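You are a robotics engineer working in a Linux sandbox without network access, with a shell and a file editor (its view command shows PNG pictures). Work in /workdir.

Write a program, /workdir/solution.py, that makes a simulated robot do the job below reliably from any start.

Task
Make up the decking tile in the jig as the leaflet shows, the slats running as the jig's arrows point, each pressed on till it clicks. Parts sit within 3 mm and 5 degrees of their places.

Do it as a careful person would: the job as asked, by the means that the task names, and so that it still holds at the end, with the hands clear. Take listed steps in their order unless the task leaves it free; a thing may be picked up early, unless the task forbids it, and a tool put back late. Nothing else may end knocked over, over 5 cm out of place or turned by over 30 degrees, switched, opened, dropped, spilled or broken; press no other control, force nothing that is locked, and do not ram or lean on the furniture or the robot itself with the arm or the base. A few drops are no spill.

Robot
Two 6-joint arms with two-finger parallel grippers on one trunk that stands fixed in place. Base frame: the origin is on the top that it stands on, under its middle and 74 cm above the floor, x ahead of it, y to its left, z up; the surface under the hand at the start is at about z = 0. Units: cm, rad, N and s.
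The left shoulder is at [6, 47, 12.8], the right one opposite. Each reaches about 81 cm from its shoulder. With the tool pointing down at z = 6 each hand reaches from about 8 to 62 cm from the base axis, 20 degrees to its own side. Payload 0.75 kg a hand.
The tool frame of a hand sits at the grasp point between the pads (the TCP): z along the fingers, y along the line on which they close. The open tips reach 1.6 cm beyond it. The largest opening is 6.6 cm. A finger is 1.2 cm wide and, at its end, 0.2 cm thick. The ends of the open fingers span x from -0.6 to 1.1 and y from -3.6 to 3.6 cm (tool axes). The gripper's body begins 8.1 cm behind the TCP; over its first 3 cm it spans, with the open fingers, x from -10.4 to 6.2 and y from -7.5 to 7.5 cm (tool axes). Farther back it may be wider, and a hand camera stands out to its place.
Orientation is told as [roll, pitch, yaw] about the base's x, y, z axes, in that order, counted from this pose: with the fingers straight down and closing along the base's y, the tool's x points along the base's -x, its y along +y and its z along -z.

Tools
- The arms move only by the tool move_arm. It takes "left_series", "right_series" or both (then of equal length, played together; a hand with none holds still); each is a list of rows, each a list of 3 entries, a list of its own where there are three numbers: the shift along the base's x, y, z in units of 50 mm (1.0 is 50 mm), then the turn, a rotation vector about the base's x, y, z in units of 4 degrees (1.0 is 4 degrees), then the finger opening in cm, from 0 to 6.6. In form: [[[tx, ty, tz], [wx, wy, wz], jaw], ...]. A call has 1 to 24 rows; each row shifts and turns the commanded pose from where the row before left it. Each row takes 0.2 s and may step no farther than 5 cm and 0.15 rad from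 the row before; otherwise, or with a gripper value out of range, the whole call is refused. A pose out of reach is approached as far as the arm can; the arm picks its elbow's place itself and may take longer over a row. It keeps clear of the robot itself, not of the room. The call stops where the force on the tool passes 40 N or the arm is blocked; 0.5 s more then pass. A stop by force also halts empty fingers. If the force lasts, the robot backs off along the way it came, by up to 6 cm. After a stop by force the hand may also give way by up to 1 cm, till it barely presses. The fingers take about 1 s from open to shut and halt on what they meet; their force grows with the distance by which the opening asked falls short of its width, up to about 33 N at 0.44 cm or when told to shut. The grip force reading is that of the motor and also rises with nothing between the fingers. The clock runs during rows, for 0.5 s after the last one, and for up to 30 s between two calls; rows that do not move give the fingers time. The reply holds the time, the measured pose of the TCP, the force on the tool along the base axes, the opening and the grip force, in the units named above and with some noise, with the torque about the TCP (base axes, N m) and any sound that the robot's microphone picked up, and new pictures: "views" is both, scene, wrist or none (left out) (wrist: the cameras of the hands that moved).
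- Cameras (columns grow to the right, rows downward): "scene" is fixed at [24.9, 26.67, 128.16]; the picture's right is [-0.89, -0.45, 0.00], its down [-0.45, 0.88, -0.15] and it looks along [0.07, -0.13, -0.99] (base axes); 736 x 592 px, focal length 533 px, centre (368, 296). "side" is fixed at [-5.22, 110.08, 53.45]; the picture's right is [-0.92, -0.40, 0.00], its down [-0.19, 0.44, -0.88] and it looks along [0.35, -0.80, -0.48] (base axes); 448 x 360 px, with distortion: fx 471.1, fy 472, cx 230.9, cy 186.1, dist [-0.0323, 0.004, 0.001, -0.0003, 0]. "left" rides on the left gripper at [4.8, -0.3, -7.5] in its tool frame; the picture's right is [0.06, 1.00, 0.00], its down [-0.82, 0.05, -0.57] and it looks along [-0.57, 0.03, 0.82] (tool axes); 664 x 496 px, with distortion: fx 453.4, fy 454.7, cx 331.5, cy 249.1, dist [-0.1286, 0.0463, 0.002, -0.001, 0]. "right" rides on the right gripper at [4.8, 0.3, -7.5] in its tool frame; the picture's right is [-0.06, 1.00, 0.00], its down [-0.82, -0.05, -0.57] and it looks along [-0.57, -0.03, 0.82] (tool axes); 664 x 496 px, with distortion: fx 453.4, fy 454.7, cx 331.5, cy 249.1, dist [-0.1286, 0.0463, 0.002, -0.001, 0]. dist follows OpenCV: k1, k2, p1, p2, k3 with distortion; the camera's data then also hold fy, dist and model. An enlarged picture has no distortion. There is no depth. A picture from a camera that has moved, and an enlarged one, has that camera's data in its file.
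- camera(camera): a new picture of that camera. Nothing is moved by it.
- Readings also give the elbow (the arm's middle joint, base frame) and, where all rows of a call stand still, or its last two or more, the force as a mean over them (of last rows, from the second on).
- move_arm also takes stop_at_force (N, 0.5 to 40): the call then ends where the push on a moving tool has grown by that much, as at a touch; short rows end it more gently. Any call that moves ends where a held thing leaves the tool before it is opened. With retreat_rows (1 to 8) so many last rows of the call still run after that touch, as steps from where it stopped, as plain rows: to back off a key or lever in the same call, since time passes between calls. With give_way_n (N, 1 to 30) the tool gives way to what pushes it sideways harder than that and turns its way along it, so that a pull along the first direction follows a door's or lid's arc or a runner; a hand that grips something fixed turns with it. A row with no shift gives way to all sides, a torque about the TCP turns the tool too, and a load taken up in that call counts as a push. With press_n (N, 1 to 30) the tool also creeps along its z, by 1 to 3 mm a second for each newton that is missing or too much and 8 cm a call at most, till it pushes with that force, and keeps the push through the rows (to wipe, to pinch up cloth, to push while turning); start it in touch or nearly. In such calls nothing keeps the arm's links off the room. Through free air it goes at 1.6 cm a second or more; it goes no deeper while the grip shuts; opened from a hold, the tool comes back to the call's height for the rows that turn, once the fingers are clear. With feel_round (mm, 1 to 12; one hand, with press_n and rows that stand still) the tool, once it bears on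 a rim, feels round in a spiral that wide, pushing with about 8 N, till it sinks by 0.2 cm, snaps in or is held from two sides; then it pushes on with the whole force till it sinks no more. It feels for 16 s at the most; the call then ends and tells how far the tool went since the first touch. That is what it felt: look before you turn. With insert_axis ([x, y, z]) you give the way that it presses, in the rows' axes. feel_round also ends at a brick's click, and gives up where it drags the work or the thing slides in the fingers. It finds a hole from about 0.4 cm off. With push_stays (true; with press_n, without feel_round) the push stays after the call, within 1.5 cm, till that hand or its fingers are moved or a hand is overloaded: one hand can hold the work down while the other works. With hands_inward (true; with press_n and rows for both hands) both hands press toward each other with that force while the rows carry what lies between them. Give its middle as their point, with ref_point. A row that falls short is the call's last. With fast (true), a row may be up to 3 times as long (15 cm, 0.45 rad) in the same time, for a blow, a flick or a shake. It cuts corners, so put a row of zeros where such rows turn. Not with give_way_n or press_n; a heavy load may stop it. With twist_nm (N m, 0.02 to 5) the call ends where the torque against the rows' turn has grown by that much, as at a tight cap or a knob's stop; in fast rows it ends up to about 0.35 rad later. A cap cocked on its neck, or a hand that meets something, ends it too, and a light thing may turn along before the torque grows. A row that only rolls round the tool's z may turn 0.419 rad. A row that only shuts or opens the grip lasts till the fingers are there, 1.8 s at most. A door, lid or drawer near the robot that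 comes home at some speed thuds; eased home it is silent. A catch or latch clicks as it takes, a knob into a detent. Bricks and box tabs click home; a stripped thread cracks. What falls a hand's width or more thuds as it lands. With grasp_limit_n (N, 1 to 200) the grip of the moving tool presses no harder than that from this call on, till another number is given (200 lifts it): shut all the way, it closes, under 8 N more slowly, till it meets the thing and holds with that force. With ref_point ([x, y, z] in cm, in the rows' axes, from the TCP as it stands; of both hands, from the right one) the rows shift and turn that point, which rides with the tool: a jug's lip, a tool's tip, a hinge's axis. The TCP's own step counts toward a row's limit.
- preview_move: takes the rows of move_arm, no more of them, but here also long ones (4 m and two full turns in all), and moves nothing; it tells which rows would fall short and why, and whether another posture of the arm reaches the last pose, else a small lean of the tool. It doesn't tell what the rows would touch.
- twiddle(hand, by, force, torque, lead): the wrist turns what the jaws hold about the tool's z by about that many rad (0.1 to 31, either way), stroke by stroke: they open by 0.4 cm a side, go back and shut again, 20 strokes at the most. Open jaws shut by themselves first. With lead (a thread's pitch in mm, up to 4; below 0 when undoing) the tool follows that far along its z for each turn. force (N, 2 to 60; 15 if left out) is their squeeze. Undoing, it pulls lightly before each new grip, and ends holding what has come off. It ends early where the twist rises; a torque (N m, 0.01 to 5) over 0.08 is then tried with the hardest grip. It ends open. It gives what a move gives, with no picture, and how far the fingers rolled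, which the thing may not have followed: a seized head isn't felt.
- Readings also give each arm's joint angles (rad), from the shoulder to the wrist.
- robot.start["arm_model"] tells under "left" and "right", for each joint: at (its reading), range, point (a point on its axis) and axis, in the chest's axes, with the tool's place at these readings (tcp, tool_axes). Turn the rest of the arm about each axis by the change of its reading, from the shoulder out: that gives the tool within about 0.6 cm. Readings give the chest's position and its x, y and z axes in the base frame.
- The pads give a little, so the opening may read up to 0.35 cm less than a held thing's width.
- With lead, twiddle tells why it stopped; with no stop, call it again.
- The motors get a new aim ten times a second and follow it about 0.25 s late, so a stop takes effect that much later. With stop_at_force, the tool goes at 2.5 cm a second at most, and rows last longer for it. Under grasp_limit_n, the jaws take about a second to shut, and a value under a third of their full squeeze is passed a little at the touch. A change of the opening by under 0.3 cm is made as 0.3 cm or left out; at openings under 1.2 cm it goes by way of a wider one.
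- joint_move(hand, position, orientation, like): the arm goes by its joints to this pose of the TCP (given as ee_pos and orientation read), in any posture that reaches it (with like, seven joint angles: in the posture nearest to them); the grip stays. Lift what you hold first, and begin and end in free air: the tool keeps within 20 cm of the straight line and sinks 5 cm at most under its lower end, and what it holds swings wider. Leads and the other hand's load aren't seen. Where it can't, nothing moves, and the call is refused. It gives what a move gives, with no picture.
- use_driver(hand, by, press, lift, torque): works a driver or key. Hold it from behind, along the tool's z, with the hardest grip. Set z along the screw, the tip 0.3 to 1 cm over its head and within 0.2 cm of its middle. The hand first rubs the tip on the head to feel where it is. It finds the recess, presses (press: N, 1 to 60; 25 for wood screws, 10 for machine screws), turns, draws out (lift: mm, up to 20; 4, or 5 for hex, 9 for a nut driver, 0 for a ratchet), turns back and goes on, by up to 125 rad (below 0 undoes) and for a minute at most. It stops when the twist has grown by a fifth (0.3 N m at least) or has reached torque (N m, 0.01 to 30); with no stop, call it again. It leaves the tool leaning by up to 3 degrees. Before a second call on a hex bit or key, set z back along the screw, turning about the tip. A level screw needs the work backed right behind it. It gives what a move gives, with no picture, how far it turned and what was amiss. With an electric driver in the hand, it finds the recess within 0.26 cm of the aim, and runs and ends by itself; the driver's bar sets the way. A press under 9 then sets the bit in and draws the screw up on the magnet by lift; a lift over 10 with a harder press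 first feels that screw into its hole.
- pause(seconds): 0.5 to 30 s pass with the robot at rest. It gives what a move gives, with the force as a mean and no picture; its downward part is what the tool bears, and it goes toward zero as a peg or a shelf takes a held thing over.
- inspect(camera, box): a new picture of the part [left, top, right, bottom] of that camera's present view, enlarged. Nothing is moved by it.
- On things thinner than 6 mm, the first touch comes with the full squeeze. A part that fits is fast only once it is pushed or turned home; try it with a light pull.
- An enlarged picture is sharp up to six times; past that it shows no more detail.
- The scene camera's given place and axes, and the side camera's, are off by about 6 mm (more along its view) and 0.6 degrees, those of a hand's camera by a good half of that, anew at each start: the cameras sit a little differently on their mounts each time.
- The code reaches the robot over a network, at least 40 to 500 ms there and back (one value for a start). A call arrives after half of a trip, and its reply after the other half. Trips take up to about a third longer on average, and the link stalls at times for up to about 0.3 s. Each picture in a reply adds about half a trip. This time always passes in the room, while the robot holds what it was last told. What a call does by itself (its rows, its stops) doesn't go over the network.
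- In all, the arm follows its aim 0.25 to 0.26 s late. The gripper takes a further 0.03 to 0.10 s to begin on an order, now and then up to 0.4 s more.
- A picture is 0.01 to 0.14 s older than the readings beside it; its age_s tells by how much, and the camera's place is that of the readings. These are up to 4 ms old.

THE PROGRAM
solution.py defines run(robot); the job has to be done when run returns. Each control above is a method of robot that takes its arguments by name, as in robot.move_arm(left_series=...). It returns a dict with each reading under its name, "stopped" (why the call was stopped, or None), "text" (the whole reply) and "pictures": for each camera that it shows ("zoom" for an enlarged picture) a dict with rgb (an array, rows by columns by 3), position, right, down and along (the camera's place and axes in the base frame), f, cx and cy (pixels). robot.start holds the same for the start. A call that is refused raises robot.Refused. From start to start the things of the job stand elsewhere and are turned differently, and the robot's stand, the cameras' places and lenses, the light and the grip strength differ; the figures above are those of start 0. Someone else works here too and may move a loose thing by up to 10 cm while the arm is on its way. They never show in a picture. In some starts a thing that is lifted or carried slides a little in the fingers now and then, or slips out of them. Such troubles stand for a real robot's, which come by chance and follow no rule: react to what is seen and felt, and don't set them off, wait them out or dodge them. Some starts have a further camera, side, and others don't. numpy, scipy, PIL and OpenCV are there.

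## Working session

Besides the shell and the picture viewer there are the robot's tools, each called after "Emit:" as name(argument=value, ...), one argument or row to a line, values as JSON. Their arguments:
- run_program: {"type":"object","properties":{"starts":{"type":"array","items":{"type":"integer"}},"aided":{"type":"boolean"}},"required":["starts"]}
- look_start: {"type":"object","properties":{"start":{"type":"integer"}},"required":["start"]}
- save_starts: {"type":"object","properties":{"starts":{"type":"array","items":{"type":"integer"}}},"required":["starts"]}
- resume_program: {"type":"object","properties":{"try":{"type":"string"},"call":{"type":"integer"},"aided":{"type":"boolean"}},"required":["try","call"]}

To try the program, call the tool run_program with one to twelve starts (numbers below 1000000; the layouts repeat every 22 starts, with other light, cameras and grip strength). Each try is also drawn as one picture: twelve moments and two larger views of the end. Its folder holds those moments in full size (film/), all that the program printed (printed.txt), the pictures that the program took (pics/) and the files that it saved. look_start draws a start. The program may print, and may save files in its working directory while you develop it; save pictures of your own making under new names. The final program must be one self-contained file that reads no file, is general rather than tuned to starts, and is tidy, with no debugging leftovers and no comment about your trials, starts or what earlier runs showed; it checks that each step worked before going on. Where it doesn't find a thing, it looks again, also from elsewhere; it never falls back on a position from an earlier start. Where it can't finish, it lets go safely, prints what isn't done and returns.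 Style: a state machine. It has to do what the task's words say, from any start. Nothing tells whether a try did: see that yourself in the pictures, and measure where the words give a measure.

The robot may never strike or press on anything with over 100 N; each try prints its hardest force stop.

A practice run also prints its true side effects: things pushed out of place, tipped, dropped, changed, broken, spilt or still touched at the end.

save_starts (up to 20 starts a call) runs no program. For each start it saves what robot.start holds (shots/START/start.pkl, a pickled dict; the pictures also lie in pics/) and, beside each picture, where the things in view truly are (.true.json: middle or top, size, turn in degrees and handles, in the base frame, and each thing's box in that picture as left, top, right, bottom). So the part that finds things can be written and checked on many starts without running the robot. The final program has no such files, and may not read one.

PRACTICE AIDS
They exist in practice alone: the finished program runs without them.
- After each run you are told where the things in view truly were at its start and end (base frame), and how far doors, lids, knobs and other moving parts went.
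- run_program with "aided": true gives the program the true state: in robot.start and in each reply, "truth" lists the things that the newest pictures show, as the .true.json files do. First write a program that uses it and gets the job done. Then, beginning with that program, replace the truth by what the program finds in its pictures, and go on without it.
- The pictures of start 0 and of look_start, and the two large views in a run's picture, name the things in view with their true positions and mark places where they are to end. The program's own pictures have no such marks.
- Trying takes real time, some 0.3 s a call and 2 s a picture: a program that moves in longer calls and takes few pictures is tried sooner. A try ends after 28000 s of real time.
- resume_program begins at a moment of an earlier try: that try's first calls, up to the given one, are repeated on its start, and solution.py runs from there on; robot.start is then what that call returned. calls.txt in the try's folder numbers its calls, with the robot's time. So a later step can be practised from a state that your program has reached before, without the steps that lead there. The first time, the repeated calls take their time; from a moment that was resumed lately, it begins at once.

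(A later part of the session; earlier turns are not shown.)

```bash
cd /workdir && cat src/20_shapes.py && cat dev/hooks.py && cat dev/brief.sh dev/dev.sh dev/ov.py
```

```text
# ---------------------------------------------------------------- the parts and the hand

SLAT = np.array([12.0, 3.6, 1.8])
SLAT_PITCH = 4.1
MAT_HALF, MAT_THICK, MAT_CENTRE = 6.2, 1.4, 6.28
PIN_SPAN, PIN_HEIGHT, SLAT_SEAT = 4.25, 0.8, 1.5
BAR_WIDTH = 1.4
JOINER_HALF, JOINER_THICK, JOINER_HEIGHT = 2.5, 0.4, 1.8
JIG_HALF, JIG_FLOOR, RIM_HEIGHT, POCKET_DEPTH = 13.8, 1.4, 1.0, 0.5
ARROW_CENTRE = 7.23
TIP = np.array([0.34, 0.0, 1.6])  # between the fingertips, in the tool frame
TIP_HALF = 0.5
FULL_OPEN = 6.6
CORNERS = list(itertools.product((-1, 1), repeat=2))


class Shape:
    """A thing's model: points along its edges, solids for the room that it takes, and probes.

    A probe is a point just inside the outline and two just outside it, at the top and the foot.
    tint weighs log red, green and blue so that the inside exceeds the outside by 1 or more.
    symmetry is how often the thing looks the same in a full turn.
    The first so many edges (outline) run anticlockwise round a face of one colour.
    """

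    def __init__(self, step, tint=(0, 0, 0), symmetry=1, outline=0):
        self.step, self.tint, self.symmetry, self.outline = step, np.array(tint, 'f4'), symmetry, outline
        self.probes = np.zeros((0, 3, 3))
        self.points, self.directions = np.zeros((0, 3)), np.zeros((0, 3))
        self.edge, self.length = np.zeros(0, int), np.zeros(0)
        self.solids = np.zeros((0, 6, 4))

    def add(self, points, directions, length):
        count = len(points)
        self.edge = np.r_[self.edge, np.full(count, self.edge.max(initial=-1) + 1)]
        self.points = np.vstack([self.points, points])
        self.directions = np.vstack([self.directions, directions])
        self.length = np.r_[self.length, np.full(count, length / count)]

    def line(self, a, b, trim=0.15):
        a, b = np.array(a, float), np.array(b, float)
        direction = (b - a) / np.linalg.norm(b - a)
        length = np.linalg.norm(b - a) - 2 * trim
        count = max(1, round(length / self.step))
        along = trim + (np.arange(count) + 0.5) / count * length
        self.add(a + along[:, None] * direction, np.tile(direction, (count, 1)), length)

    def loop(self, corners):
        for a, b in zip(corners, corners[1:] + corners[:1]):
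            self.line(a, b)

    def rectangle(self, x0, x1, y0, y1, z):
        self.loop([(x0, y0, z), (x1, y0, z), (x1, y1, z), (x0, y1, z)])

    def circle(self, x, y, z, radius, count=10):
        a = (np.arange(count) + 0.5) * 2 * np.pi / count
        ring = np.c_[np.cos(a), np.sin(a), np.zeros(count)]
        self.add(radius * ring + (x, y, z), ring @ rot_z(np.pi / 2).T, 2 * np.pi * radius)

    def probe(self, x0, x1, y0, y1, top, counts, inset, foot=0.0):
        """Probes round a rectangle; with a negative inset it is a hole."""
        corners = np.array([(x0, y0), (x1, y0), (x1, y1), (x0, y1)], float)
        for a, b, count in zip(corners, np.roll(corners, -1, 0), counts * 2):
            out = inset * np.array([b[1] - a[1], a[0] - b[0]]) / np.linalg.norm(b - a)
            for t in (np.arange(count) + 1) / (count + 1):
                p = a + t * (b - a)
                self.probes = np.r_[self.probes, [[(*p - out, top), (*p + out, top), (*p + out, foot)]]]

    def solid(self, planes, T=np.eye(4)):
        self.solids = np.concatenate([self.solids, move_solids(T, planes[None])])

    def joined(self, other, T):
        """A copy with another shape fixed to it at T."""
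        both = Shape(self.step)
        both.points = np.vstack([self.points, apply(T, other.points)])
        both.directions = np.vstack([self.directions, other.directions @ T[:3, :3].T])
        both.edge = np.r_[self.edge, other.edge + self.edge.max(initial=-1) + 1]
        both.length = np.r_[self.length, other.length]
        both.solids = np.concatenate([self.solids, move_solids(T, other.solids)])
        return both


def slat_shape(tint, size=SLAT):
    """Origin in the middle of the underside, x along the slat. Its edges are rounded."""
    shape = Shape(0.3, tint, 2, 4)
    x, y, z = size / (2, 2, 1) - 0.035
    shape.probe(-x, x, -y, y, z, (6, 4), 0.6)
    shape.rectangle(-x, x, -y, y, z)
    shape.rectangle(-x, x, -y, y, 0.035)
    for i, j in CORNERS:
        shape.line((i * x, j * y, 0), (i * x, j * y, z))
    shape.solid(box(-x, x, -y, y, 0.035, z))
    return shape


def mat_shape():
    """Origin in the middle of the underside, x the way its slats run, y along its bar."""
    shape = Shape(0.35, (-6, -1, 3), 2)
    a, bar, rail, end = MAT_HALF, BAR_WIDTH / 2 - 0.01, 3.61, 5.21
    shape.probe(-a, a, -a, a, MAT_THICK, (4, 4), 0.5)
    shape.probe(bar, rail, -end, end, MAT_THICK, (1, 4), -0.55)
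    shape.probe(-rail, -bar, -end, end, MAT_THICK, (1, 4), -0.55)
    for z in (0, MAT_THICK):
        shape.rectangle(-a, a, -a, a, z)
        shape.rectangle(bar, rail, -end, end, z)
        shape.rectangle(-rail, -bar, -end, end, z)
    for i, j in CORNERS:
        shape.circle(5.3 * i, 5.3 * j, MAT_THICK, 0.46)
    for limits in ((rail, a, -a, a), (-a, -rail, -a, a), (-a, a, end, a), (-a, a, -a, -end),
                   (-bar, bar, -a, a)):
        shape.solid(box(*limits, 0, MAT_THICK))
    for x, y in itertools.product((-PIN_SPAN, PIN_SPAN), (-SLAT_PITCH, 0, SLAT_PITCH)):
        shape.solid(box(x - 0.4, x + 0.4, y - 0.4, y + 0.4, MAT_THICK, MAT_THICK + PIN_HEIGHT))
    return shape


def joiner_shape():
    shape = Shape(0.2, (1.5, 0, -1.5), 4)
    a = JOINER_HALF - 0.02
    shape.probe(-a, a, -a, a, JOINER_THICK, (4, 4), 0.5)
    shape.rectangle(-a, a, -a, a, JOINER_THICK - 0.02)
    shape.rectangle(-a, a, -a, a, 0)
    shape.solid(box(-a, a, -a, a, 0, JOINER_THICK - 0.02))
    for i, j in CORNERS:
        x, y = 0.95 * i, 0.95 * j
        shape.circle(x, y, JOINER_HEIGHT, 0.2, 6)
        shape.solid(box(x - 0.35, x + 0.35, y - 0.35, y + 0.35, 0, JOINER_HEIGHT - 0.2))
    return shape


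def jig_shape(arrows=None):
    """Origin in the middle of the floor. arrows: for each quarter, the heading of its arrow."""
    shape = Shape(0.45, (6, 2, -8), 4)
    wall, top, pocket, mouth = 12.6, 13.0, 2.58, 2.77
    shape.probe(-wall, wall, -wall, wall, 0, (8, 8), 0.7, RIM_HEIGHT)
    shape.rectangle(-wall, wall, -wall, wall, 0)
    shape.rectangle(-pocket, pocket, -pocket, pocket, -0.26)
    for k in range(4):
        side = level(0, 0, 0, k * np.pi / 2)
        for x, z in ((wall, 0.56), (top, 0.98), (JIG_HALF - 0.02, 0.98)):
            shape.line(*apply(side, [(x, -12, z), (x, 12, z)]))
        for planes in (box(wall, JIG_HALF - 0.02, -top, top, -JIG_FLOOR, 0.56),
                       box(top, JIG_HALF - 0.02, -top, top, 0, 0.98),
                       box(pocket, top, -top, top, -JIG_FLOOR, -0.26),
                       box(mouth, top, -top, top, -JIG_FLOOR, 0)):
            shape.solid(planes, side)
    shape.step = 0.25
    for (i, j), yaw in (arrows or {}).items():
        for end in (0, np.pi):
            arrow = level(i * ARROW_CENTRE, j * ARROW_CENTRE, 0, yaw + end)
            shape.loop(list(apply(arrow, [(2.99, 0, 0), (1.81, 0.79, 0), (1.81, -0.79, 0)])))
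    return shape


def leaflet_shape():
    """Origin in the middle of its foot; it leans back along x, with a prop behind."""
    shape = Shape(1.0, (2, 2, 2))
    width, height = 21.0, 29.7
    sheet = frame(rot_y(-np.radians(60)))
    shape.loop(list(apply(sheet, [(0, -width, 0), (height, -width, 0), (height, width, 0), (0, width, 0)])))
    shape.probe(0, height, -width, width, 0, (7, 5), 0.7)
    shape.probes = apply(sheet, shape.probes)
    back = box(0, height / 2 + 1, -width, width, 0, height)
    back[1] = *sheet[:3, 2], -0.01
    shape.solid(back)
    return shape


def finger_shape(opening):
    """The outline of the fingers as the hand's camera sees it, in the tool frame."""
    shape = Shape(0.15)
    for side in (-1, 1):
        front = TIP + (TIP_HALF, side * opening / 2, 0)
        back = TIP + (-TIP_HALF, side * opening / 2, 0)
        outer = front + (0, side * 0.15, 0)
        shape.line(front, back, 0.1)
        shape.line(outer, outer + 2.5 * np.array([0.23, side * 0.375, -1]))
        shape.line(back, back + 3.5 * np.array([-0.281, side * 0.063, -1]))
    return shape


def finger_solids(opening, margin=0.12):
    """Solids round the fingers and their knuckles, in the tool frame."""
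    solids = []
    for side in (-1, 1):
        inner = opening / 2
        solids.append([[0, 0, 1, TIP[2] + margin], [0, 0, -1, 7],
                       [1, 0, 0.23, TIP[0] + TIP_HALF + 0.23 * TIP[2] + margin],
                       [-1, 0, 0.29, TIP_HALF - TIP[0] + 0.29 * TIP[2] + margin],
                       [0, -side, -0.06, margin - inner - 0.06 * TIP[2]],
                       [0, side, 0.38, inner + 0.17 + 0.38 * TIP[2] + margin]])
        solids.append(box(-2, 2.3, *sorted((side * (inner + 0.4), side * 9)), -7, -3.2))
    return np.array(solids, float)


def finger_hull(opening, levels=(0, 1, 2.2, 4)):
    """Points on the outside of the fingers, so far behind their tips, in the tool frame."""
    return np.array([TIP + (x, side * (opening / 2 + y), -back)
                     for back in levels for side in (-1, 1)
                     for x in (-TIP_HALF - 0.28 * back, TIP_HALF + 0.23 * back)
                     for y in (0, 0.17 + 0.375 * back)])


def body_hull():
    """Points on the outside of the gripper's body and its camera, in the tool frame."""
    xs, ys = np.linspace(-10.4, 6.2, 6), np.linspace(-7.5, 7.5, 5)
    face = [(x, y, -8.1) for x in xs for y in ys if x in xs[[0, -1]] or y in ys[[0, -1]]]
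    back = [(x, y, -12) for x in xs[[0, -1]] for y in ys[::2]]
    camera = [(x, y, z) for x, z in ((3.1, -8.1), (6.5, -6.3), (7.8, -8.2)) for y in (-2.1, 0, 2.1)]
    knuckles = [(x, y, -4.5) for x in (-2, 2.3) for y in (-5.5, 5.5)]
    return np.array(face + back + camera + knuckles)


def hand_pose(tip, yaw=0.0, pitch=0.0):
    """The tool with its fingertips at tip. At yaw 0 it closes along y and its camera looks along x;
    a negative pitch lays it back so that the fingers point that way too."""
    return frame(rot_z(yaw) @ rot_y(pitch) @ DOWN, tip) @ frame(origin=-TIP)


def hand_over(point, yaw, pitch):
    """The same, with the lowest edge of the fingertips at the height of the point."""
    return raised(hand_pose(point, yaw, pitch), TIP_HALF * abs(np.sin(pitch)))


class Kind:
    """One kind of part: its model and how it is gripped and let go.

    width is what the fingers grip, opening how far they open before and after.
    Heights are over its place: hover clears its neighbours, and ready what it is set down on.
    leeway is how far along x, y and z it may seem to be off and still lie in its place.
    """

    def __init__(self, name, shape, count, width, opening, squeeze, tip_height, yaw,
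                 pitches, offsets, hover, ready, leeway):
        self.name, self.shape, self.count = name, shape, count
        self.width, self.opening, self.squeeze, self.tip_height = width, opening, squeeze, tip_height
        self.hover, self.ready, self.leeway = hover, ready, leeway
        self.upright, self.on_back, self.on_side = self, None, None
        self.turns = np.array([level(0, 0, 0, 2 * np.pi * k / shape.symmetry) for k in range(shape.symmetry)])
        self.underside = shape.points[shape.points[:, 2] < 0.1][::6]
        grips = [(np.radians(pitch), side * offset) for pitch in pitches for offset in offsets
                 for side in (-1, 1) if side * pitch >= 0 and (offset or side * (pitch or 1) > 0)]
        self.grips = np.array([level(0, 0, 0, yaw) @ hand_over((offset, 0, tip_height), 0, pitch)
                               for pitch, offset in grips])
        self.awkward = np.array([0.3 * (pitch / 0.55) ** 2 + 0.05 * offset ** 2 for pitch, offset in grips])


class Upset(Kind):
    """A slat that lies the wrong way up. It is set on one edge at a free spot, so that it tips back.

    tipping is its pose as it is let go, from the one in which it is to land.
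    """

    def __init__(self, upright, size, tipping, **handling):
        super().__init__(upright.name, slat_shape(upright.shape.tint, size), 0, size[1], size[1] + 1.7,
                         200, yaw=0, hover=1.5, ready=0, leeway=0, **handling)
        self.upright, self.tipping = upright, tipping


def slat_kind(name, tint, count, tip_height, ready):
    kind = Kind(name, slat_shape(tint), count, width=SLAT[1], opening=5.0, squeeze=200, tip_height=tip_height,
                yaw=0, pitches=(20, 10, 0, -10, -20, -30, -38, -44), offsets=(0, 1.5, 3),
                hover=2.7, ready=ready, leeway=(0.45, 0.4, 0.58))
    x, y, z = SLAT / (2, 2, 1)
    on_end = frame(rot_y(-np.radians(72)), (-x, 0, 0)) @ frame(rot_x(np.pi), (x, 0, z))
    on_edge = frame(rot_x(np.radians(52)), (0, -y, 0)) @ frame(rot_x(-np.pi / 2), (0, 0, z / 2))
    kind.on_back = Upset(kind, SLAT, on_end, tip_height=0.3, pitches=(0, -20, -30, -38, -44), offsets=(0, 3, 4))
    kind.on_side = Upset(kind, SLAT[[0, 2, 1]], on_edge, tip_height=2.5, pitches=(15, 0, -15, -30, -40), offsets=(0, 3))
    return kind


BODY_HULL = body_hull()
JOINER = Kind('joiner', joiner_shape(), 1, width=2 * JOINER_HALF, opening=6.4, squeeze=15,
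              tip_height=0.08, yaw=0, pitches=(10, 0, -10, -20, -30), offsets=(0, 1),
              hover=3.0, ready=0.85, leeway=(0.3, 0.3, 0.4))
MAT = Kind('mat', mat_shape(), 4, width=BAR_WIDTH, opening=3.8, squeeze=200,
           tip_height=0.3, yaw=np.pi / 2, pitches=(20, 10, 0, -10, -20, -30, -38), offsets=(0, 1.5, 3),
           hover=3.2, ready=1.7, leeway=(0.45, 0.45, 0.55))
PALE = slat_kind('pale slat', (-5, 9, -1), 4, tip_height=0.35, ready=0.8)
DARK = slat_kind('dark slat', (6, -5, -1.5), 8, tip_height=0.75, ready=1.15)  # let go just above its neighbours
KINDS = JOINER, MAT, PALE, DARK  # in the leaflet's order
"""development wrapper: logs to log.txt, overlays ovNNN.jpg, checkpoints ckCALL.pkl (before SURVEY/PLAN)"""
import os; os.environ['OMP_NUM_THREADS']=os.environ['OPENBLAS_NUM_THREADS']='1'
import lib, traceback
from lib import *
cv2.setNumThreads(1)
LOG=open('log.txt','w'); N={'ov':0,'call':0}
def log(*a): print(*a,file=LOG,flush=True)
class Rec:
    def __init__(s,robot,n=0): s._r=robot; s.n=n; s.start=robot.start; s.Refused=robot.Refused; s.last={}
    def __getattr__(s,name):
        f=getattr(s._r,name)
        def call(**k):
            t=time.time(); r=f(**k); s.n+=1; s.last=r; N['call']+=time.time()-t
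            odd=[l for l in r.get('text','').splitlines() if l.startswith('heard') or 'reach' in l or 'went since' in l]
            if odd or r.get('stopped'): log('    #%d'%s.n,(r.get('stopped') or '').replace('; the commanded pose is now the measured one',''),*odd)
            return r
        return call
def name(w,b): return b.kind.name.split()[0]+str(w.parts.index(b))+('' if b.kind is b.kind.upright else 'BACK' if b.kind is b.kind.upright.on_back else 'SIDE') if b in w.parts else 'jig' if b is w.jig else 'leaf' if b is w.leaflet else 'fing'
_fit=lib.fit
def fit_(view,eye,bodies,others,seek):
    w=N['job'].world; T0=inverse(eye.camera())@bodies[0].pose
    r=_fit(view,eye,bodies,others,seek); d=mm(difference(T0,inverse(eye.camera())@bodies[0].pose))
    if (eye is not w.camera or r<.65) and not N.get('quiet'):
        N['ov']+=1; cv2.imwrite('ov%03d.jpg'%N['ov'],overlay(view,eye,bodies,others)[...,::-1])
        log('    ov%d #%d'%(N['ov'],w.robot.n),'scene' if eye is w.camera else '',name(w,bodies[0]),'' if seek else 'tight','%.2f'%r,fmt(d))
    return r
lib.fit=fit_
_settle=Arm.settle
def settle(s,T,part,tol,*a):
    n=s.robot.n; m=_settle(s,T,part,tol,*a); log('    settle %.1f in %d'%(m,s.robot.n-n),fmt(mm(difference(T,s.tool()@part)))); return m
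Arm.settle=settle
_grip=Arm.grip
def grip(s,o,**k):
    j=N['job']
    if j.part is not None and j.part.status=='held' and o>0: log('    release at',inhand(j),truly(j),'F',s.reply[s.side+'_wrist_force'],'held',s.opening,*(['mat',fmt(mm(difference(j.place.base.place.pose,j.place.base.pose))[[0,1,5]])] if j.place and j.place.base is not j.world.jig else []))
    r=_grip(s,o,**k); log('    grip',o,'->',s.opening); return r
Arm.grip=grip
_push=Arm.push_down
def push(s,*a,**k):
    j=N['job']; r=_push(s,*a,**k)
    if j.part.status=='held': log('    felt to',inhand(j),s.clicked)
    else: log('    pressed',a[0],fmt(10*apply(inverse(j.place.pose)@s.tool(),TIP)),s.reply[s.side+'_wrist_force'],s.clicked)
    return r
Arm.push_down=push
def inhand(j):
    if j.place is None and j.spot is None: return ''
    D=j.goal(); f=rot_z(heading(j.arm.tool()@frame(DOWN))); d=difference(D,j.part.pose); R=f.T@D[:3,:3]
    return fmt(mm(np.r_[R@d[:3],R@d[3:]]))
def truly(j):
    e=true_error(j)
    return '' if e is None else 'TRUE'+fmt(e)
_line_up=Job.line_up
def line_up(s,h,slack):
    return _line_up(s,h,slack)
Job.line_up=line_up
_check=Job.check
def check(s):
    return _check(s)
Job.check=check
_gr=Job.grip
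def jgrip(s):
    N['pick']=s.robot.n; return _gr(s)
Job.grip=jgrip
def keep(j,name,h): save_state(j.robot,(j,h),name)
_under=World.place_under
def under(s,part):
    r=_under(s,part)
    if N['state'] is State.CHECK: log('    lies',inhand(N['job']),truly(N['job']),'OK' if r else 'NOT')
    return r
World.place_under=under
_stroke=Planner.stroke
def stroke(s,pose,*a):
    r=_stroke(s,pose,*a)
    log('  >> push',fmt(show(pose)),*([r[0].side,'pitch',pitch(r[1]),'yaw',round(np.degrees(heading(r[1]@frame(DOWN)))),'from',fmt(apply(r[1],TIP)),'to',fmt(apply(r[2],TIP))] if r else ['NONE']))
    return r
Planner.stroke=stroke
_poises=World.poises
def poises(s,*a):
    N['quiet']=1; r=list(_poises(s,*a)); N['quiet']=0
    log('    poises',*['%.2f%s'%(m,'S' if k is k.upright.on_side else '')+fmt(show(p)) for m,k,p in sorted(r,key=lambda t:-t[0])[:3]])
    if max(t[0] for t in r)<.8: save_state(s.robot,(N['job'],a[0]),'po%d.pkl'%s.robot.n)
    return r
World.poises=poises
_carry=Job.carry
def carry(j):
    rng=N['rng']; p,a=j.part,j.arm
    if rng.random()>=N['drop']*(1 if p.kind in (PALE,DARK) else .5) or p.kind is not p.kind.upright or N.get('last') is p: return _carry(j)
    N['last']=p; g=inverse(p.state); w=j.world
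    pose=j.planner.deliver(a,g,p.pose,0)[0][1]; hull=np.vstack([BODY_HULL,finger_hull(4),apply(p.state,p.kind.underside)])
    st=w.terrain().route(a,raised(pose,p.kind.hover)@g,hull)
    if not st: return _carry(j)
    d=np.array([np.abs((a.tool(q)@p.state)[:2,3]-w.jig.pose[:2,3]).max() for q in st]); k=rng.choice(len(st),p=(lambda x:x/x.sum())(np.where(d<19,1,.25)))
    a.travel(st[:k+1]); roll=0
    if p.kind in (PALE,DARK) and rng.random()<N['roll']:
        roll=rng.choice([-1,1])*rng.uniform(.7,1.2); T=raised(p.pose,2.5)@frame(rot_x(roll))@g
        if np.isfinite(w.terrain().strain(a,T[None],0)[0]): a.line(raised(a.tool(),2.5)); a.travel([a.joints(T)])
        else: roll=0
    log('  >> DROP',name(w,p),fmt(show(p.pose))); a.grip(6.6); a.line(backed_off(a.tool(),3))
    return j.dropped()
Job.carry=carry
def pitch(G): return round(np.degrees(np.arccos(-G[2,2])))*(1 if G[2,0]>0 else -1)
def run(robot,resume=None,stop=None,first=None,odd=2,drop=0,roll=.5):
    N.update(drop=drop,roll=roll,rng=np.random.default_rng(sum(map(ord,os.getcwd()))))
    R=Rec(robot); t0=time.time()
    if resume: job,state,R.n=load_state(R,resume); state=State[first or state]
    else: job,state=Job(R),State.FIND_JIG
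    N['job']=job; w=job.world
    while state is not State.DONE:
        if state in (State.SURVEY,State.PLAN):
            for a in w.arms: a.reply={**a.reply,'pictures':{}}
            save_state(R,(job,state.name,R.n),'ck%d%s.pkl'%(R.n,state.name[0]))
            if (stop and stop(job,state)) or odd<=0: break
        log(state.name,'#%d t=%d call=%d sim=%d'%(R.n,time.time()-t0,N['call'],max(a.reply['time_s'] for a in w.arms)))
        before=N['state']=state
        try: state=job.step(state)
        except Exception: log(traceback.format_exc()); raise
        if before is State.CALIBRATE: log('  jig',show(w.jig.pose),*['\n  '+a.side+fmt(a.state[:12]*1e3)+fmt(mm(a.state[18:])) for a in w.arms])
        if before is State.SURVEY and w.having('lost'): log('  LOST',[name(w,p) for p in w.having('lost')])
        if before is State.PLAN and state is State.APPROACH:
            G=job.part.kind.grips[job.number]; log('  ==',name(w,job.part),fmt(show(job.part.pose)),job.arm.side,'pitch',pitch(G),'off',fmt(apply(G,TIP)),'PERCHED' if job.part.perched else '')
        if before is State.GRIP and state is State.CARRY: log('    in hand',fmt(mm(difference(inverse(job.part.kind.grips[job.number]),job.part.state@job.turn))))
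        if before is State.CARRY and state.name in ('SEAT','SET_DOWN'): log('    to',fmt(show(job.goal())))
        if (before.name,state.name) in {('APPROACH','SURVEY'),('GRIP','SURVEY'),('CARRY','SURVEY'),('SEAT','SURVEY'),('CHECK','PLAN'),('PRESS','PLAN'),('GRIP','PLAN')} or state.name in ('SEARCH','PUT_BACK') or (before.name in('CHECK','SET_DOWN') and job.part.status=='lost'):
            log('  !!',before.name,'->',state.name); print('!!',before.name,state.name,R.n); odd-=1
    print('moves',job.moves,'calls',R.n,'real',int(time.time()-t0))
#!/bin/bash
grep -E "==|>>|release|lies|pressed|felt|!!|to \[|LOST|Trace|Error|stop|reach" /workdir/runs/$1/log.txt | cut -c1-170
#!/bin/bash
# usage: dev.sh "kwargs for hooks.run"
printf "import sys; sys.path.insert(0,'/workdir/dev')\nimport hooks\ndef run(robot): hooks.run(robot, $1)\n" > /workdir/solution.py
import sys,glob,cv2,numpy as np
import os; os.system("rm -f /workdir/tmp/a.png")
run=sorted(glob.glob('/workdir/runs/%s*'%sys.argv[1]))[0]; ks=sys.argv[2].split(','); nc=int(sys.argv[3]) if len(sys.argv)>3 else 3; sc=float(sys.argv[4]) if len(sys.argv)>4 else .7
ims=[]
for k in ks:
    f=glob.glob('%s/ov%03d.*'%(run,int(k)))[0] if k.isdigit() else glob.glob('%s/pics/%03d_*png'%(run,int(k[1:])))[0]
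    im=cv2.imread(f)
    if not k.isdigit(): im=(255*(im/255.)**.65).astype('u1')
    im=cv2.resize(im,(int(664*sc),int(496*sc)),interpolation=cv2.INTER_AREA); cv2.putText(im,k,(5,20),0,.6,(0,255,255),2); ims.append(im)
while len(ims)%nc: ims.append(ims[0]*0)
cv2.imwrite('/workdir/tmp/a.png',np.vstack([np.hstack(ims[k:k+nc]) for k in range(0,len(ims),nc)]))
```

```bash
cd /workdir && cat src/30_vision.py && cat src/50_arm.py
```

```text
# ---------------------------------------------------------------- pictures and model fitting

def hue_of(tone):
    """Red, green and blue less their mean: nothing for what is grey or black."""
    return np.square(tone) - np.square(tone).mean(-1, keepdims=True)


class View:
    """A picture with its lens."""

    def __init__(self, picture):
        self.rgb = picture['rgb'].astype(np.float32)
        self.size = np.array(self.rgb.shape[1::-1])
        self.focal = np.array([picture['f'], picture.get('fy', picture['f'])])
        self.centre = np.array([picture['cx'], picture['cy']])
        self.lens = np.array(picture.get('dist', np.zeros(5)), float)
        u, _, v = np.linalg.svd(np.array([picture[k] for k in ('right', 'down', 'along')]).T)
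        self.given_pose = frame(u @ v, picture['position'])
        self.tone = cv2.GaussianBlur(np.sqrt(self.rgb + 12), (0, 0), 0.8)
        self.masks = np.zeros((0, 6, 4))  # solids in the way, in the camera's frame

    def project(self, points):
        flat = np.clip(points[..., :2] / np.maximum(points[..., 2:], 1e-3), -1.5, 1.5)
        x, y = flat[..., 0], flat[..., 1]
        r = x * x + y * y
        k1, k2, p1, p2, k3 = self.lens
        gain = 1 + r * (k1 + r * (k2 + r * k3))
        bent = np.stack([x * gain + 2 * p1 * x * y + p2 * (r + 2 * x * x),
                         y * gain + p1 * (r + 2 * y * y) + 2 * p2 * x * y], -1)
        return bent * self.focal + self.centre

    def shows(self, points, solids):
        """Which points (camera frame) are in the picture and behind none of the solids."""
        pixels = self.project(points)
        seen = (points[:, 2] > 2) & (pixels > 4).all(1) & (pixels < self.size - 5).all(1)
        seen[seen] = ~hidden(points[seen], solids)
        return seen

    def ground(self, values, camera, xs, ys, z):
        """An image of this view, resampled on a level grid at height z; NaN where it isn't seen."""
        grid = np.stack(np.broadcast_arrays(xs[:, None], ys, z), -1)
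        points = apply(inverse(camera), grid).astype('f4')
        pixels = self.project(points).astype('f4')
        pixels[points[..., 2] < 2] = -9
        if len(self.masks):
            pixels[hidden(points.reshape(-1, 3), self.masks).reshape(points.shape[:2])] = -9
        return cv2.remap(values, pixels, None, cv2.INTER_LINEAR, borderValue=np.nan)

    def outlines(self, camera, shape, area, z, cell=0.4, yaws=None):
        """Level poses within area (x0, x1, y0, y1) at which the shape stands out, as (score, pose)."""
        if yaws is None:
            yaws = np.arange(0, 2 * np.pi / shape.symmetry - 0.01, np.pi / 36)
        pad = int(np.linalg.norm(shape.probes[..., :2], axis=-1).max() / cell) + 2
        xs, ys = (np.arange(a / cell - pad, b / cell + pad) * cell for a, b in (area[:2], area[2:]))
        tint = cv2.GaussianBlur(np.log(self.rgb + 6) @ shape.tint, (0, 0), 0.7)
        heights = np.round(shape.probes[..., 2], 2)
        layers = {height: self.ground(tint, camera, xs, ys, z + height) for height in np.unique(heights)}
        rows, columns = len(xs) - 2 * pad, len(ys) - 2 * pad
        scores = np.zeros((len(yaws), rows, columns), 'f4')
        for score, yaw in zip(scores, yaws):
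            cells = np.rint((shape.probes @ rot_z(yaw).T)[..., :2] / cell).astype(int) + pad
            for probe, levels in zip(cells, heights):
                inside, above, below = (layers[height][i:i + rows, j:j + columns]
                                        for (i, j), height in zip(probe, levels))
                contrast = np.clip(inside - np.fmin(above, below), -1, 1)
                score += cv2.patchNaNs(contrast, 0.2) / len(cells)
        scores = (scores * 2 + np.roll(scores, 1, 0) + np.roll(scores, -1, 0)) / 4
        best = cv2.GaussianBlur(scores.max(0), (0, 0), 0.6)
        peaks = np.argwhere((best == cv2.dilate(best, np.ones((7, 7)))) & (best > 0.3))
        found = [(scores[:, i, j].max(), level(xs[i + pad], ys[j + pad], z, yaws[scores[:, i, j].argmax()]))
                 for i, j in peaks]
        return sorted(found, key=lambda item: -item[0])

    def shows_hole(self, camera):
        """Whether a slat has a pin hole in its upper face; camera is in the slat's frame.

        A hole has a sharp rim all round, which a knot has not.
        """
        brightness, cell = np.log(self.tone.mean(2)), 0.07
        steps, turns = np.arange(-12, 13) * cell, np.arange(16) * np.pi / 8
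        for x in (-PIN_SPAN, PIN_SPAN):
            patch = self.ground(brightness, camera, x + steps, steps, SLAT[2])
            outside, inside = (np.array([patch[i:i + 9, j:j + 9] for i, j in
                                         8 + np.rint(radius / cell * np.c_[np.cos(turns), np.sin(turns)]).astype(int)])
                               for radius in (0.56, 0.35))
            if (np.mean(outside - inside > 0.25, 0) > 0.7).any():
                return True
        return False

    def change(self, earlier, points):
        """The share of these points (camera frame) that look different from an earlier view."""
        columns, rows = np.clip(self.project(points).astype(int), 0, self.size - 1).T
        return np.mean(np.abs(self.tone - earlier.tone)[rows, columns].max(1) > 0.9)

    def hue(self, points):
        """The typical hue at these points (camera frame)."""
        columns, rows = self.project(points).astype(int).T
        return np.median(hue_of(self.tone[rows, columns]), 0) if len(points) else np.zeros(3)

    def steps_across(self, pixels, normals, hues, reach):
        """The clearest colour steps on a line across each edge point: offsets and strengths.

        Where a hue is given, only those count that have it on their inner side.
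        """
        offsets = np.arange(-reach - 2, reach + 5)
        tangents = normals[:, ::-1] * (-1, 1)
        strip = 0
        for along in np.linspace(-3, 3, 5):
            grid = (pixels + along * tangents)[:, None] + offsets[:, None] * normals[:, None]
            strip = strip + cv2.remap(self.tone, grid.astype('f4'), None, cv2.INTER_LINEAR,
                                      borderMode=cv2.BORDER_REPLICATE) / 5
        change = strip[:, 2:-2] - strip[:, :-4]
        step = np.sqrt(change.mean(2) ** 2 + 2 * change.var(2))
        a, b, c = step[:, :-2], step[:, 1:-1], step[:, 2:]
        place = offsets[2:-4] + 0.5 * (a - c) / np.minimum(a - 2 * b + c, -1e-6)
        strength = np.where((b >= a) & (b > c), np.tanh(np.maximum(b - 0.1, 0) / 0.45), 0)
        likeness = (np.einsum('nkc,nc->nk', hue_of(strip[:, 6:]), hues) + 80) / (np.square(hues).sum(1)[:, None] + 80)
        strength *= np.clip((likeness - 0.2) / 0.25, 0, 1)
        best = np.argsort(-strength, 1)[:, :3 + reach // 4]
        return np.take_along_axis(place, best, 1), np.take_along_axis(strength, best, 1)


class Belief:
    """The joint covariance of all that is estimated: arms, cameras, the jig and the parts."""

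    def __init__(self):
        self.cov = np.zeros((0, 0))
        self.members = []

    def enrol(self, member, cov):
        index = len(self.cov) + np.arange(len(cov))
        self.cov = np.pad(self.cov, (0, len(cov)))
        self.reset(index, cov)
        self.members.append(member)
        return index

    def reset(self, index, cov):
        self.fade(index, 0)
        self.loosen(index, cov)

    def fade(self, index, keep):
        self.cov[index] *= keep
        self.cov[:, index] *= keep

    def loosen(self, index, cov):
        self.cov[np.ix_(index, index)] += cov

    def correct(self, step):
        for member in self.members:
            if step[member.index].any():
                member.correct(step[member.index])

    def save(self):
        return self.cov.copy(), [member.state.copy() for member in self.members]

    def restore(self, saved):
        self.cov = saved[0].copy()
        for member, state in zip(self.members, saved[1]):
            member.state = state.copy()


class Body:
    """A rigid thing. Its state is its pose: in the base frame, or in the tool frame of its holder."""

    def __init__(self, belief, shape, pose, cov):
        self.belief, self.shape = belief, shape
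        self.state, self.holder = pose, None
        self.index = belief.enrol(self, cov)

    @property
    def pose(self):
        return self.holder.tool() @ self.state if self.holder else self.state

    def put(self, state, cov, holder=None):
        self.state, self.holder = state, holder
        self.belief.reset(self.index, cov)

    def correct(self, step):
        self.state = nudge(self.state, step)

    def solids(self):
        return move_solids(self.pose, self.shape.solids)


class FixedCamera(Body):
    def camera(self):
        return self.state


class Edges:
    """The visible edge points of some bodies, and how they move across their edges with the state."""

    def __init__(self, view, eye, bodies, others):
        to_camera = inverse(eye.camera())
        solids = np.concatenate(
            [view.masks] + [move_solids(to_camera, body.solids()) for body in bodies + others])
        eye_rates = self.rates(eye, bodies)
        first_edge = bodies[0].pose[:3, :3] @ bodies[0].shape.directions[0]
        columns = []
        for number, body in enumerate(bodies):
            T, shape = to_camera @ body.pose, body.shape
            seen = view.shows(apply(T, shape.points), solids)
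            points = shape.points[seen]
            pixels = view.project(apply(T, points))
            flow = np.stack([view.project(apply(T, points + 1e-3 * axis)) - pixels
                             for axis in np.eye(3)], -1) / 1e-3
            tangents = np.einsum('nik,nk->ni', flow, shape.directions[seen])
            scale = np.linalg.norm(tangents, axis=1) + 1e-9
            normals = tangents[:, ::-1] * (1, -1) / scale[:, None]
            across = np.einsum('ni,nik->nk', normals, flow)
            own = np.c_[across, np.cross(points, across)]
            rates = np.zeros((len(points), len(body.belief.cov)))
            rates[:, body.index] = own
            rates[:, eye.index] = own @ eye_rates[number]
            share = np.minimum(scale * shape.length[seen] / 8, 1)
            crowd = np.bincount(shape.edge[seen], share)[shape.edge[seen]]
            lengthwise = np.abs(shape.directions[seen] @ body.pose[:3, :3].T @ first_edge) > 0.7
            face = apply(T, shape.probes[:, 0])
            hues = np.outer(shape.edge[seen] < shape.outline, view.hue(face[view.shows(face, solids)]))
            columns.append((pixels, normals, hues, rates, share, share / (0.5 + 0.12 * crowd), lengthwise))
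        self.pixels, self.normals, self.hues, self.rates, self.share, self.weight, self.lengthwise = (
            np.concatenate(column) for column in zip(*columns))

    @staticmethod
    def rates(eye, bodies):
        """For each body, how its pose before the camera changes with the eye's state."""
        def poses():
            to_camera = inverse(eye.camera())
            return [to_camera @ body.pose for body in bodies]

        state, before, columns = eye.state.copy(), poses(), []
        for step in 1e-4 * np.eye(len(eye.index)):
            eye.correct(step)
            columns.append([difference(a, b) / 1e-4 for a, b in zip(before, poses())])
            eye.state = state.copy()
        return np.transpose(columns, (1, 2, 0))


def nearest_steps(places, strengths, expected, width):
    """For each expected offset, the step that suits it best and how well."""
    fit = strengths * np.exp(-0.5 * np.square((places - expected[..., None]) / width))
    best = fit.argmax(-1)
    return places[np.arange(len(places)), best], fit.max(-1)


def search(view, edges, cov, tries=2500):
    """The likeliest state step, sought from many guesses across the whole uncertainty."""
    values, vectors = np.linalg.eigh(cov)
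    root = vectors * np.sqrt(np.maximum(values, 0))
    pick = slice(None, None, 1 + len(edges.share) // 450)
    share, motion = edges.share[pick], edges.rates[pick] @ root
    _, sizes, modes = np.linalg.svd(motion / np.sqrt(len(share)), full_matrices=False)
    modes = modes[:max(1, min(12, (sizes > 0.15).sum()))]
    motion = motion @ modes.T
    doubt = np.sqrt(np.square(motion).sum(1).mean())
    reach = int(np.clip(3.2 * doubt + 5, 8, 110))
    places, strengths = view.steps_across(edges.pixels[pick], edges.normals[pick], edges.hues[pick], reach)
    rng = np.random.default_rng(len(share))
    guesses = rng.normal(size=(tries, len(modes))) * rng.uniform(0.3, 1.4, (tries, 1))
    guesses[0] = 0
    rows, grid = np.arange(len(share)), np.arange(-reach, reach + 1.0)[:, None]
    widths = np.geomspace(np.clip(doubt / 3, 2.5, 9), 1.3, 5)
    for width, keep in zip(widths, (250, 120, 60, 30, 15)):
        target, fit = nearest_steps(places, strengths, np.repeat(grid, len(share), 1), width)
        for stage in range(4):
            cell = np.clip(np.rint(guesses @ motion.T).astype(int), -reach, reach) + reach
            score = (fit[cell, rows] * share).sum(1) - 0.6 * np.square(guesses).sum(1)
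            order = np.argsort(-score)[:keep]
            guesses, cell = guesses[order], cell[order]
            if stage < 3:
                pull = (fit[cell, rows] * share / (2 * width ** 2))[..., None] * motion
                normal = pull.transpose(0, 2, 1) @ motion + np.eye(len(modes))
                guesses = np.linalg.solve(normal, pull.transpose(0, 2, 1) @ target[cell, rows][..., None])[..., 0]
    return root @ modes.T @ guesses[0]


def fit(view, eye, bodies, others, seek):
    """Update the belief from the edges of the bodies; others only hide them. seek begins with a search.

    Returns the share of the edges that was found, lengthwise or crosswise, whichever is less.
    """
    belief = bodies[0].belief
    total = np.zeros(len(belief.cov))
    for narrowing in (1, 0.08) if seek else ():
        edges = Edges(view, eye, bodies, others)
        if len(edges.share) < 8:
            return 0.0
        step = search(view, edges, narrowing * belief.cov)
        belief.correct(step)
        total += step
    for widths in ((3, 2.2, 1.6), (1.5, 1.2, 1.2)):
        edges = Edges(view, eye, bodies, others)
        if len(edges.share) < 8:
            return 0.0
        places, strengths = view.steps_across(edges.pixels, edges.normals, edges.hues, 8)
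        step = np.zeros(len(total))
        for width in widths:
            target, match = nearest_steps(places, strengths, edges.rates @ step, width)
            pull = edges.rates.T * (match * edges.weight)
            information = pull @ edges.rates
            cov = np.linalg.solve(np.eye(len(total)) + belief.cov @ information, belief.cov)
            step = cov @ (pull @ target + information @ total) - total
        belief.correct(step)
        total += step
    belief.cov = (cov + cov.T) / 2
    found = np.bincount(edges.lengthwise, np.minimum(match / 0.5, 1) * edges.share, 2)
    return (found / np.maximum(np.bincount(edges.lengthwise, edges.share, 2), 2)).min()

# ---------------------------------------------------------------- the arms

STILL = np.zeros(3), np.zeros(3)  # a row that neither shifts nor turns
WAIST_RANGE = -1.335, 1.125  # how far the trunk lets an arm turn inward and outward


class Chain:
    """Kinematics of one arm: waist, shoulder, elbow, forearm roll, wrist pitch, wrist roll."""

    def __init__(self, model, chest):
        points = np.array(model['point'])
        upper = points[3] - points[1]
        self.shoulder = np.array(chest) + points[1]
        self.upper = np.linalg.norm(upper)
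        self.fore = np.linalg.norm(points[5] - points[3])
        self.hand = np.linalg.norm(model['tcp'] - points[5])
        forward = np.cross(model['axis'][1], (0, 0, 1))
        self.crook = np.arctan2(upper @ forward, upper[2]) - model['at'][1]
        self.low, self.high = np.array(model['range'])[[0, 1, 3, 4, 5, 6]].T
        self.low[4] = 0.12  # a wrist that gets straight flips over
        self.low[0], self.high[0] = sorted(np.sign(self.shoulder[1]) * np.array(WAIST_RANGE))

    def links(self, q):
        """The places of the elbow and the wrist, and the tool's axes."""
        waist = rot_z(q[0])
        elbow = self.shoulder + self.upper * (waist @ rot_y(q[1] + self.crook))[:, 2]
        forearm = waist @ rot_y(q[1] + q[2])
        return elbow, elbow + self.fore * forearm[:, 2], forearm @ rot_z(q[3]) @ rot_y(q[4]) @ rot_z(q[5])

    def forward(self, q):
        _, wrist, axes = self.links(q)
        return frame(axes, wrist + self.hand * axes[:, 2])

    def wrist(self, T):
        """The wrist's place from the shoulder, for one pose of the tool or many."""
        return T[..., :3, 3] - self.hand * T[..., :3, 2] - self.shoulder

    def joints(self, T):
        x, y, z = np.moveaxis(self.wrist(T), -1, 0)
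        a, b = self.upper, self.fore
        d = np.clip(np.sqrt(x * x + y * y + z * z), 1, a + b - 1e-6)
        waist, dip = np.arctan2(y, x), np.arctan2(np.hypot(x, y), z)
        upper = dip - np.arccos((a * a + d * d - b * b) / (2 * a * d)) - self.crook
        fore = dip + np.arccos((b * b + d * d - a * a) / (2 * b * d))
        c, s, cf, sf = np.cos(waist), np.sin(waist), np.cos(fore), np.sin(fore)
        forearm = np.stack([c * cf, s * cf, -sf, -s, c, 0 * c, c * sf, s * sf, cf], -1)
        M = forearm.reshape(*d.shape, 3, 3) @ T[..., :3, :3]
        return np.stack([waist, upper, fore - upper, np.arctan2(M[..., 1, 2], M[..., 0, 2]),
                         np.arccos(np.clip(M[..., 2, 2], -1, 1)), np.arctan2(M[..., 2, 1], -M[..., 2, 0])], -1)

    def margins(self, T):
        """What is left of the reach (cm), of the joints' ranges (rad) and between forearm and mast (cm)."""
        wrist, q = self.wrist(T), self.joints(T)
        flat = wrist[..., :2]
        along = np.clip(flat @ -self.shoulder[:2] / np.square(flat).sum(-1), 0, 1)
        return (self.upper + self.fore - np.linalg.norm(wrist, axis=-1),
                (np.minimum(q - self.low, self.high - q) * (4, 1, 1, 1, 1, 1)).min(-1),
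                np.linalg.norm(self.shoulder[:2] + along[..., None] * flat, axis=-1) - 8)

    def load(self, q):
        """In proportion to the weight that shoulder, elbow and wrist bear, about 1 when stretched."""
        elbow, wrist, axes = self.links(q)
        out = np.array([np.cos(q[0]), np.sin(q[0]), 0])
        a, b, c = (elbow - self.shoulder) @ out, (wrist - elbow) @ out, 9 * axes[:, 2] @ out
        return np.array([0, (2.2 * a + 1.5 * b + 0.9 * c) / 100, (1.5 * b + 0.9 * c) / 50, 0, c / 10, 0])


class Arm:
    """One arm with its camera. Its state is what the readings miss: joint offsets, the joints'
    bending under load, a passing error of the tool's pose, and the camera's seat."""

    OFFSET, BEND, SLACK, MOUNT = slice(0, 6), slice(6, 12), slice(12, 18), slice(18, 24)
    SLACK_COV = spread(0.06, 0.06, 0.003, 0.003)
    JERK = np.array([1.5, 2.0, 2.5, 1.5, 1.7, 1.5]) * 1e-3  # scatter of a joint that breaks loose

    def __init__(self, robot, side, belief):
        self.robot, self.side, self.belief = robot, side, belief
        self.chain = Chain(robot.start['arm_model'][side], robot.start['chest position'])
        self.read(robot.start)
        self.seat = inverse(self.chain.forward(self.q)) @ View(robot.start['pictures'][side]).given_pose
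        self.state = np.zeros(24)
        doubt = np.r_[0.012, 0.012, 0.018, 0.04, 0.04, 0.04, 0, 0.008, 0.01, 0, 0.012, 0,
                      np.sqrt(np.diag(self.SLACK_COV)), [0.3] * 3, [0.006] * 3]
        self.index = belief.enrol(self, np.diag(doubt ** 2))
        self.restart()
        self.aim = self.aim_for(self.q)
        self.jaw = FULL_OPEN
        self.looked_from = self.q
        self.clicked = False  # set by the sound of a click

    def correct(self, step):
        self.state = self.state + step

    def read(self, reply):
        roll, pitch, yaw = reply[self.side + '_orientation']
        pose = frame(rot_z(yaw) @ rot_y(pitch) @ rot_x(roll) @ DOWN, reply[self.side + '_ee_pos'])
        self.q = self.chain.joints(pose)
        self.opening = reply[self.side + '_grip_width']
        self.reply = reply

    def error(self, q):
        return self.state[self.OFFSET] + self.state[self.BEND] * self.chain.load(q)

    def tool(self, q=None):
        """The tool's true pose at these readings."""
        q = self.q if q is None else q
        return nudge(self.chain.forward(q + self.error(q)), self.state[self.SLACK])

    def camera(self):
        return self.tool() @ nudge(self.seat, self.state[self.MOUNT])

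    def joints(self, T):
        """The readings at which the tool is truly at T."""
        q = self.chain.joints(T @ inverse(nudge(np.eye(4), self.state[self.SLACK])))
        return q - self.error(q)

    def send(self, rows, **options):
        """Play rows of (shift, turn); those beyond one call's length go first, without the options."""
        series = [[list(shift / 5), list(np.degrees(turn) / 4), self.jaw] for shift, turn in rows]
        short = False
        while series and not short:
            count = (len(series) - 1) % 24 + 1
            batch, series = series[:count], series[count:]
            self.read(self.robot.move_arm(**{self.side + '_series': batch}, **({} if series else options)))
            self.clicked |= any(line.startswith('heard') and 'snap' in line for line in self.reply['text'].splitlines())
            short = bool(self.reply['stopped']) or 'out of reach' in self.reply['text']
        if short:
            self.restart()
        return not short

    def restart(self):
        """The robot has changed the commanded pose itself: count on from where the arm is."""
        self.lead, self.goal, self.aim = np.zeros(6), self.q, self.q

    def aim_for(self, q):
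        """The command that brings the joints to q: it makes up for their sag and their friction."""
        load = self.chain.load(q)[1]
        sag = np.array([0, 2 + 20 * load, 8, 0, 2, 0])
        friction = np.array([2, 1.5 + 15 * load, 7, 3, 4, 2.5])
        return q + (friction * self.lead - sag) * 1e-3

    def follow(self, path, rest=0, touching=False, **options):
        """Go through these readings, one per row.

        A move that ends in free air also tells how far the joints trail their aim.
        """
        rows = []
        for q in path:
            self.lead = np.where(np.abs(q - self.goal) > 2e-4, np.sign(q - self.goal), self.lead)
            aim = self.aim_for(q)
            A, B = self.chain.forward(self.aim), self.chain.forward(aim)
            shift, turn = B[:3, 3] - A[:3, 3], rotation_vector(B[:3, :3] @ A[:3, :3].T)
            parts = int(max(np.linalg.norm(shift) / 4.9, np.linalg.norm(turn) / 0.148)) + 1
            rows += [(shift / parts, turn / parts)] * parts
            self.aim, self.goal = aim, q
        done = self.send(rows + [STILL] * rest, **options)
        if done and not touching:
            self.aim, self.goal = self.aim_for(self.q), self.q
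        if self.jaw and 'left the tool' in (self.reply['stopped'] or ''):  # as it should: it was let go
            reached = np.linalg.norm(np.array(path) - self.q, axis=1).argmin()
            return self.follow(path[reached:], rest, touching, **options)
        return done

    def rows_between(self, a, b, step):
        """Readings from a to b, straight in joint space, at most step apart."""
        poses = [self.chain.forward(a + (b - a) * t) for t in np.linspace(0, 1, 5)]
        moves = np.array([difference(A, B) for A, B in zip(poses, poses[1:])])
        count = 4 * max(np.linalg.norm(moves[:, :3], axis=1).max() / step,
                        np.linalg.norm(moves[:, 3:], axis=1).max() / 0.125)
        return [a + (b - a) * t for t in np.linspace(0, 1, int(count) + 2)[1:]]

    def travel(self, stations, step=3.5, **options):
        path, before = [], self.q
        for q in stations:
            path += self.rows_between(before, q, step)
            before = q
        return self.follow(path, **options)

    def line(self, T, step=1.0, **options):
        """Take the tool straight to T."""
        start = self.tool()
        move = difference(start, T)
        count = int(max(np.linalg.norm(move[:3]) / step, np.linalg.norm(move[3:]) / 0.1)) + 1
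        return self.follow([self.joints(nudge(start, move * k / count)) for k in range(1, count + 1)],
                           **options)

    def settle(self, T, part, tolerance, tries=6):
        """Bring a frame that rides on the tool (part) to T, within the six tolerances.

        Joints stick and then jump, so each correction uses only those that promise a gain.
        """
        for attempt in range(tries + 1):
            miss = difference(T, self.tool() @ part) / tolerance
            if np.abs(miss).max() < 1 or attempt == tries:
                break
            rates = np.array([difference(T, self.tool(self.q + 1e-4 * axis) @ part) / tolerance - miss
                              for axis in np.eye(6)]).T / 1e-4
            options = []
            for used in itertools.product((False, True), repeat=6):
                if any(used):
                    A = rates * used
                    step = -np.linalg.solve(A.T @ A + 100 * np.eye(6), A.T @ miss)
                    cost = np.square(miss + A @ step).sum() + np.square(A * self.JERK).sum()
                    options.append((cost, step))
            if not self.follow([self.q + min(options, key=lambda option: option[0])[1]]):
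                break
        return np.abs(miss).max()

    def grip(self, opening, **options):
        self.jaw = float(np.clip(opening, 0, FULL_OPEN))
        return self.send([STILL], **options)

    def push_down(self, force, rows, **options):
        """Go down till the tool bears with this force, then ease off."""
        self.send([STILL] * rows, press_n=force, insert_axis=[0, 0, -1], **options)
        self.restart()

    def view(self):
        """The picture that came with the last move, or else a new one."""
        if self.side not in self.reply['pictures']:
            self.grip(self.jaw, views='wrist')
        view = View(self.reply['pictures'].pop(self.side))
        view.masks = move_solids(inverse(self.camera()) @ self.tool(), finger_solids(self.opening))
        keep = np.exp(-np.linalg.norm((self.q - self.looked_from) * (2, 2, 2, 1, 1, 0.5)) - 0.02)
        self.state[self.SLACK] *= keep
        self.belief.fade(self.index[self.SLACK], keep)
        self.belief.loosen(self.index[self.SLACK], (1 - keep ** 2) * self.SLACK_COV)
        self.looked_from = self.q
        return view
```

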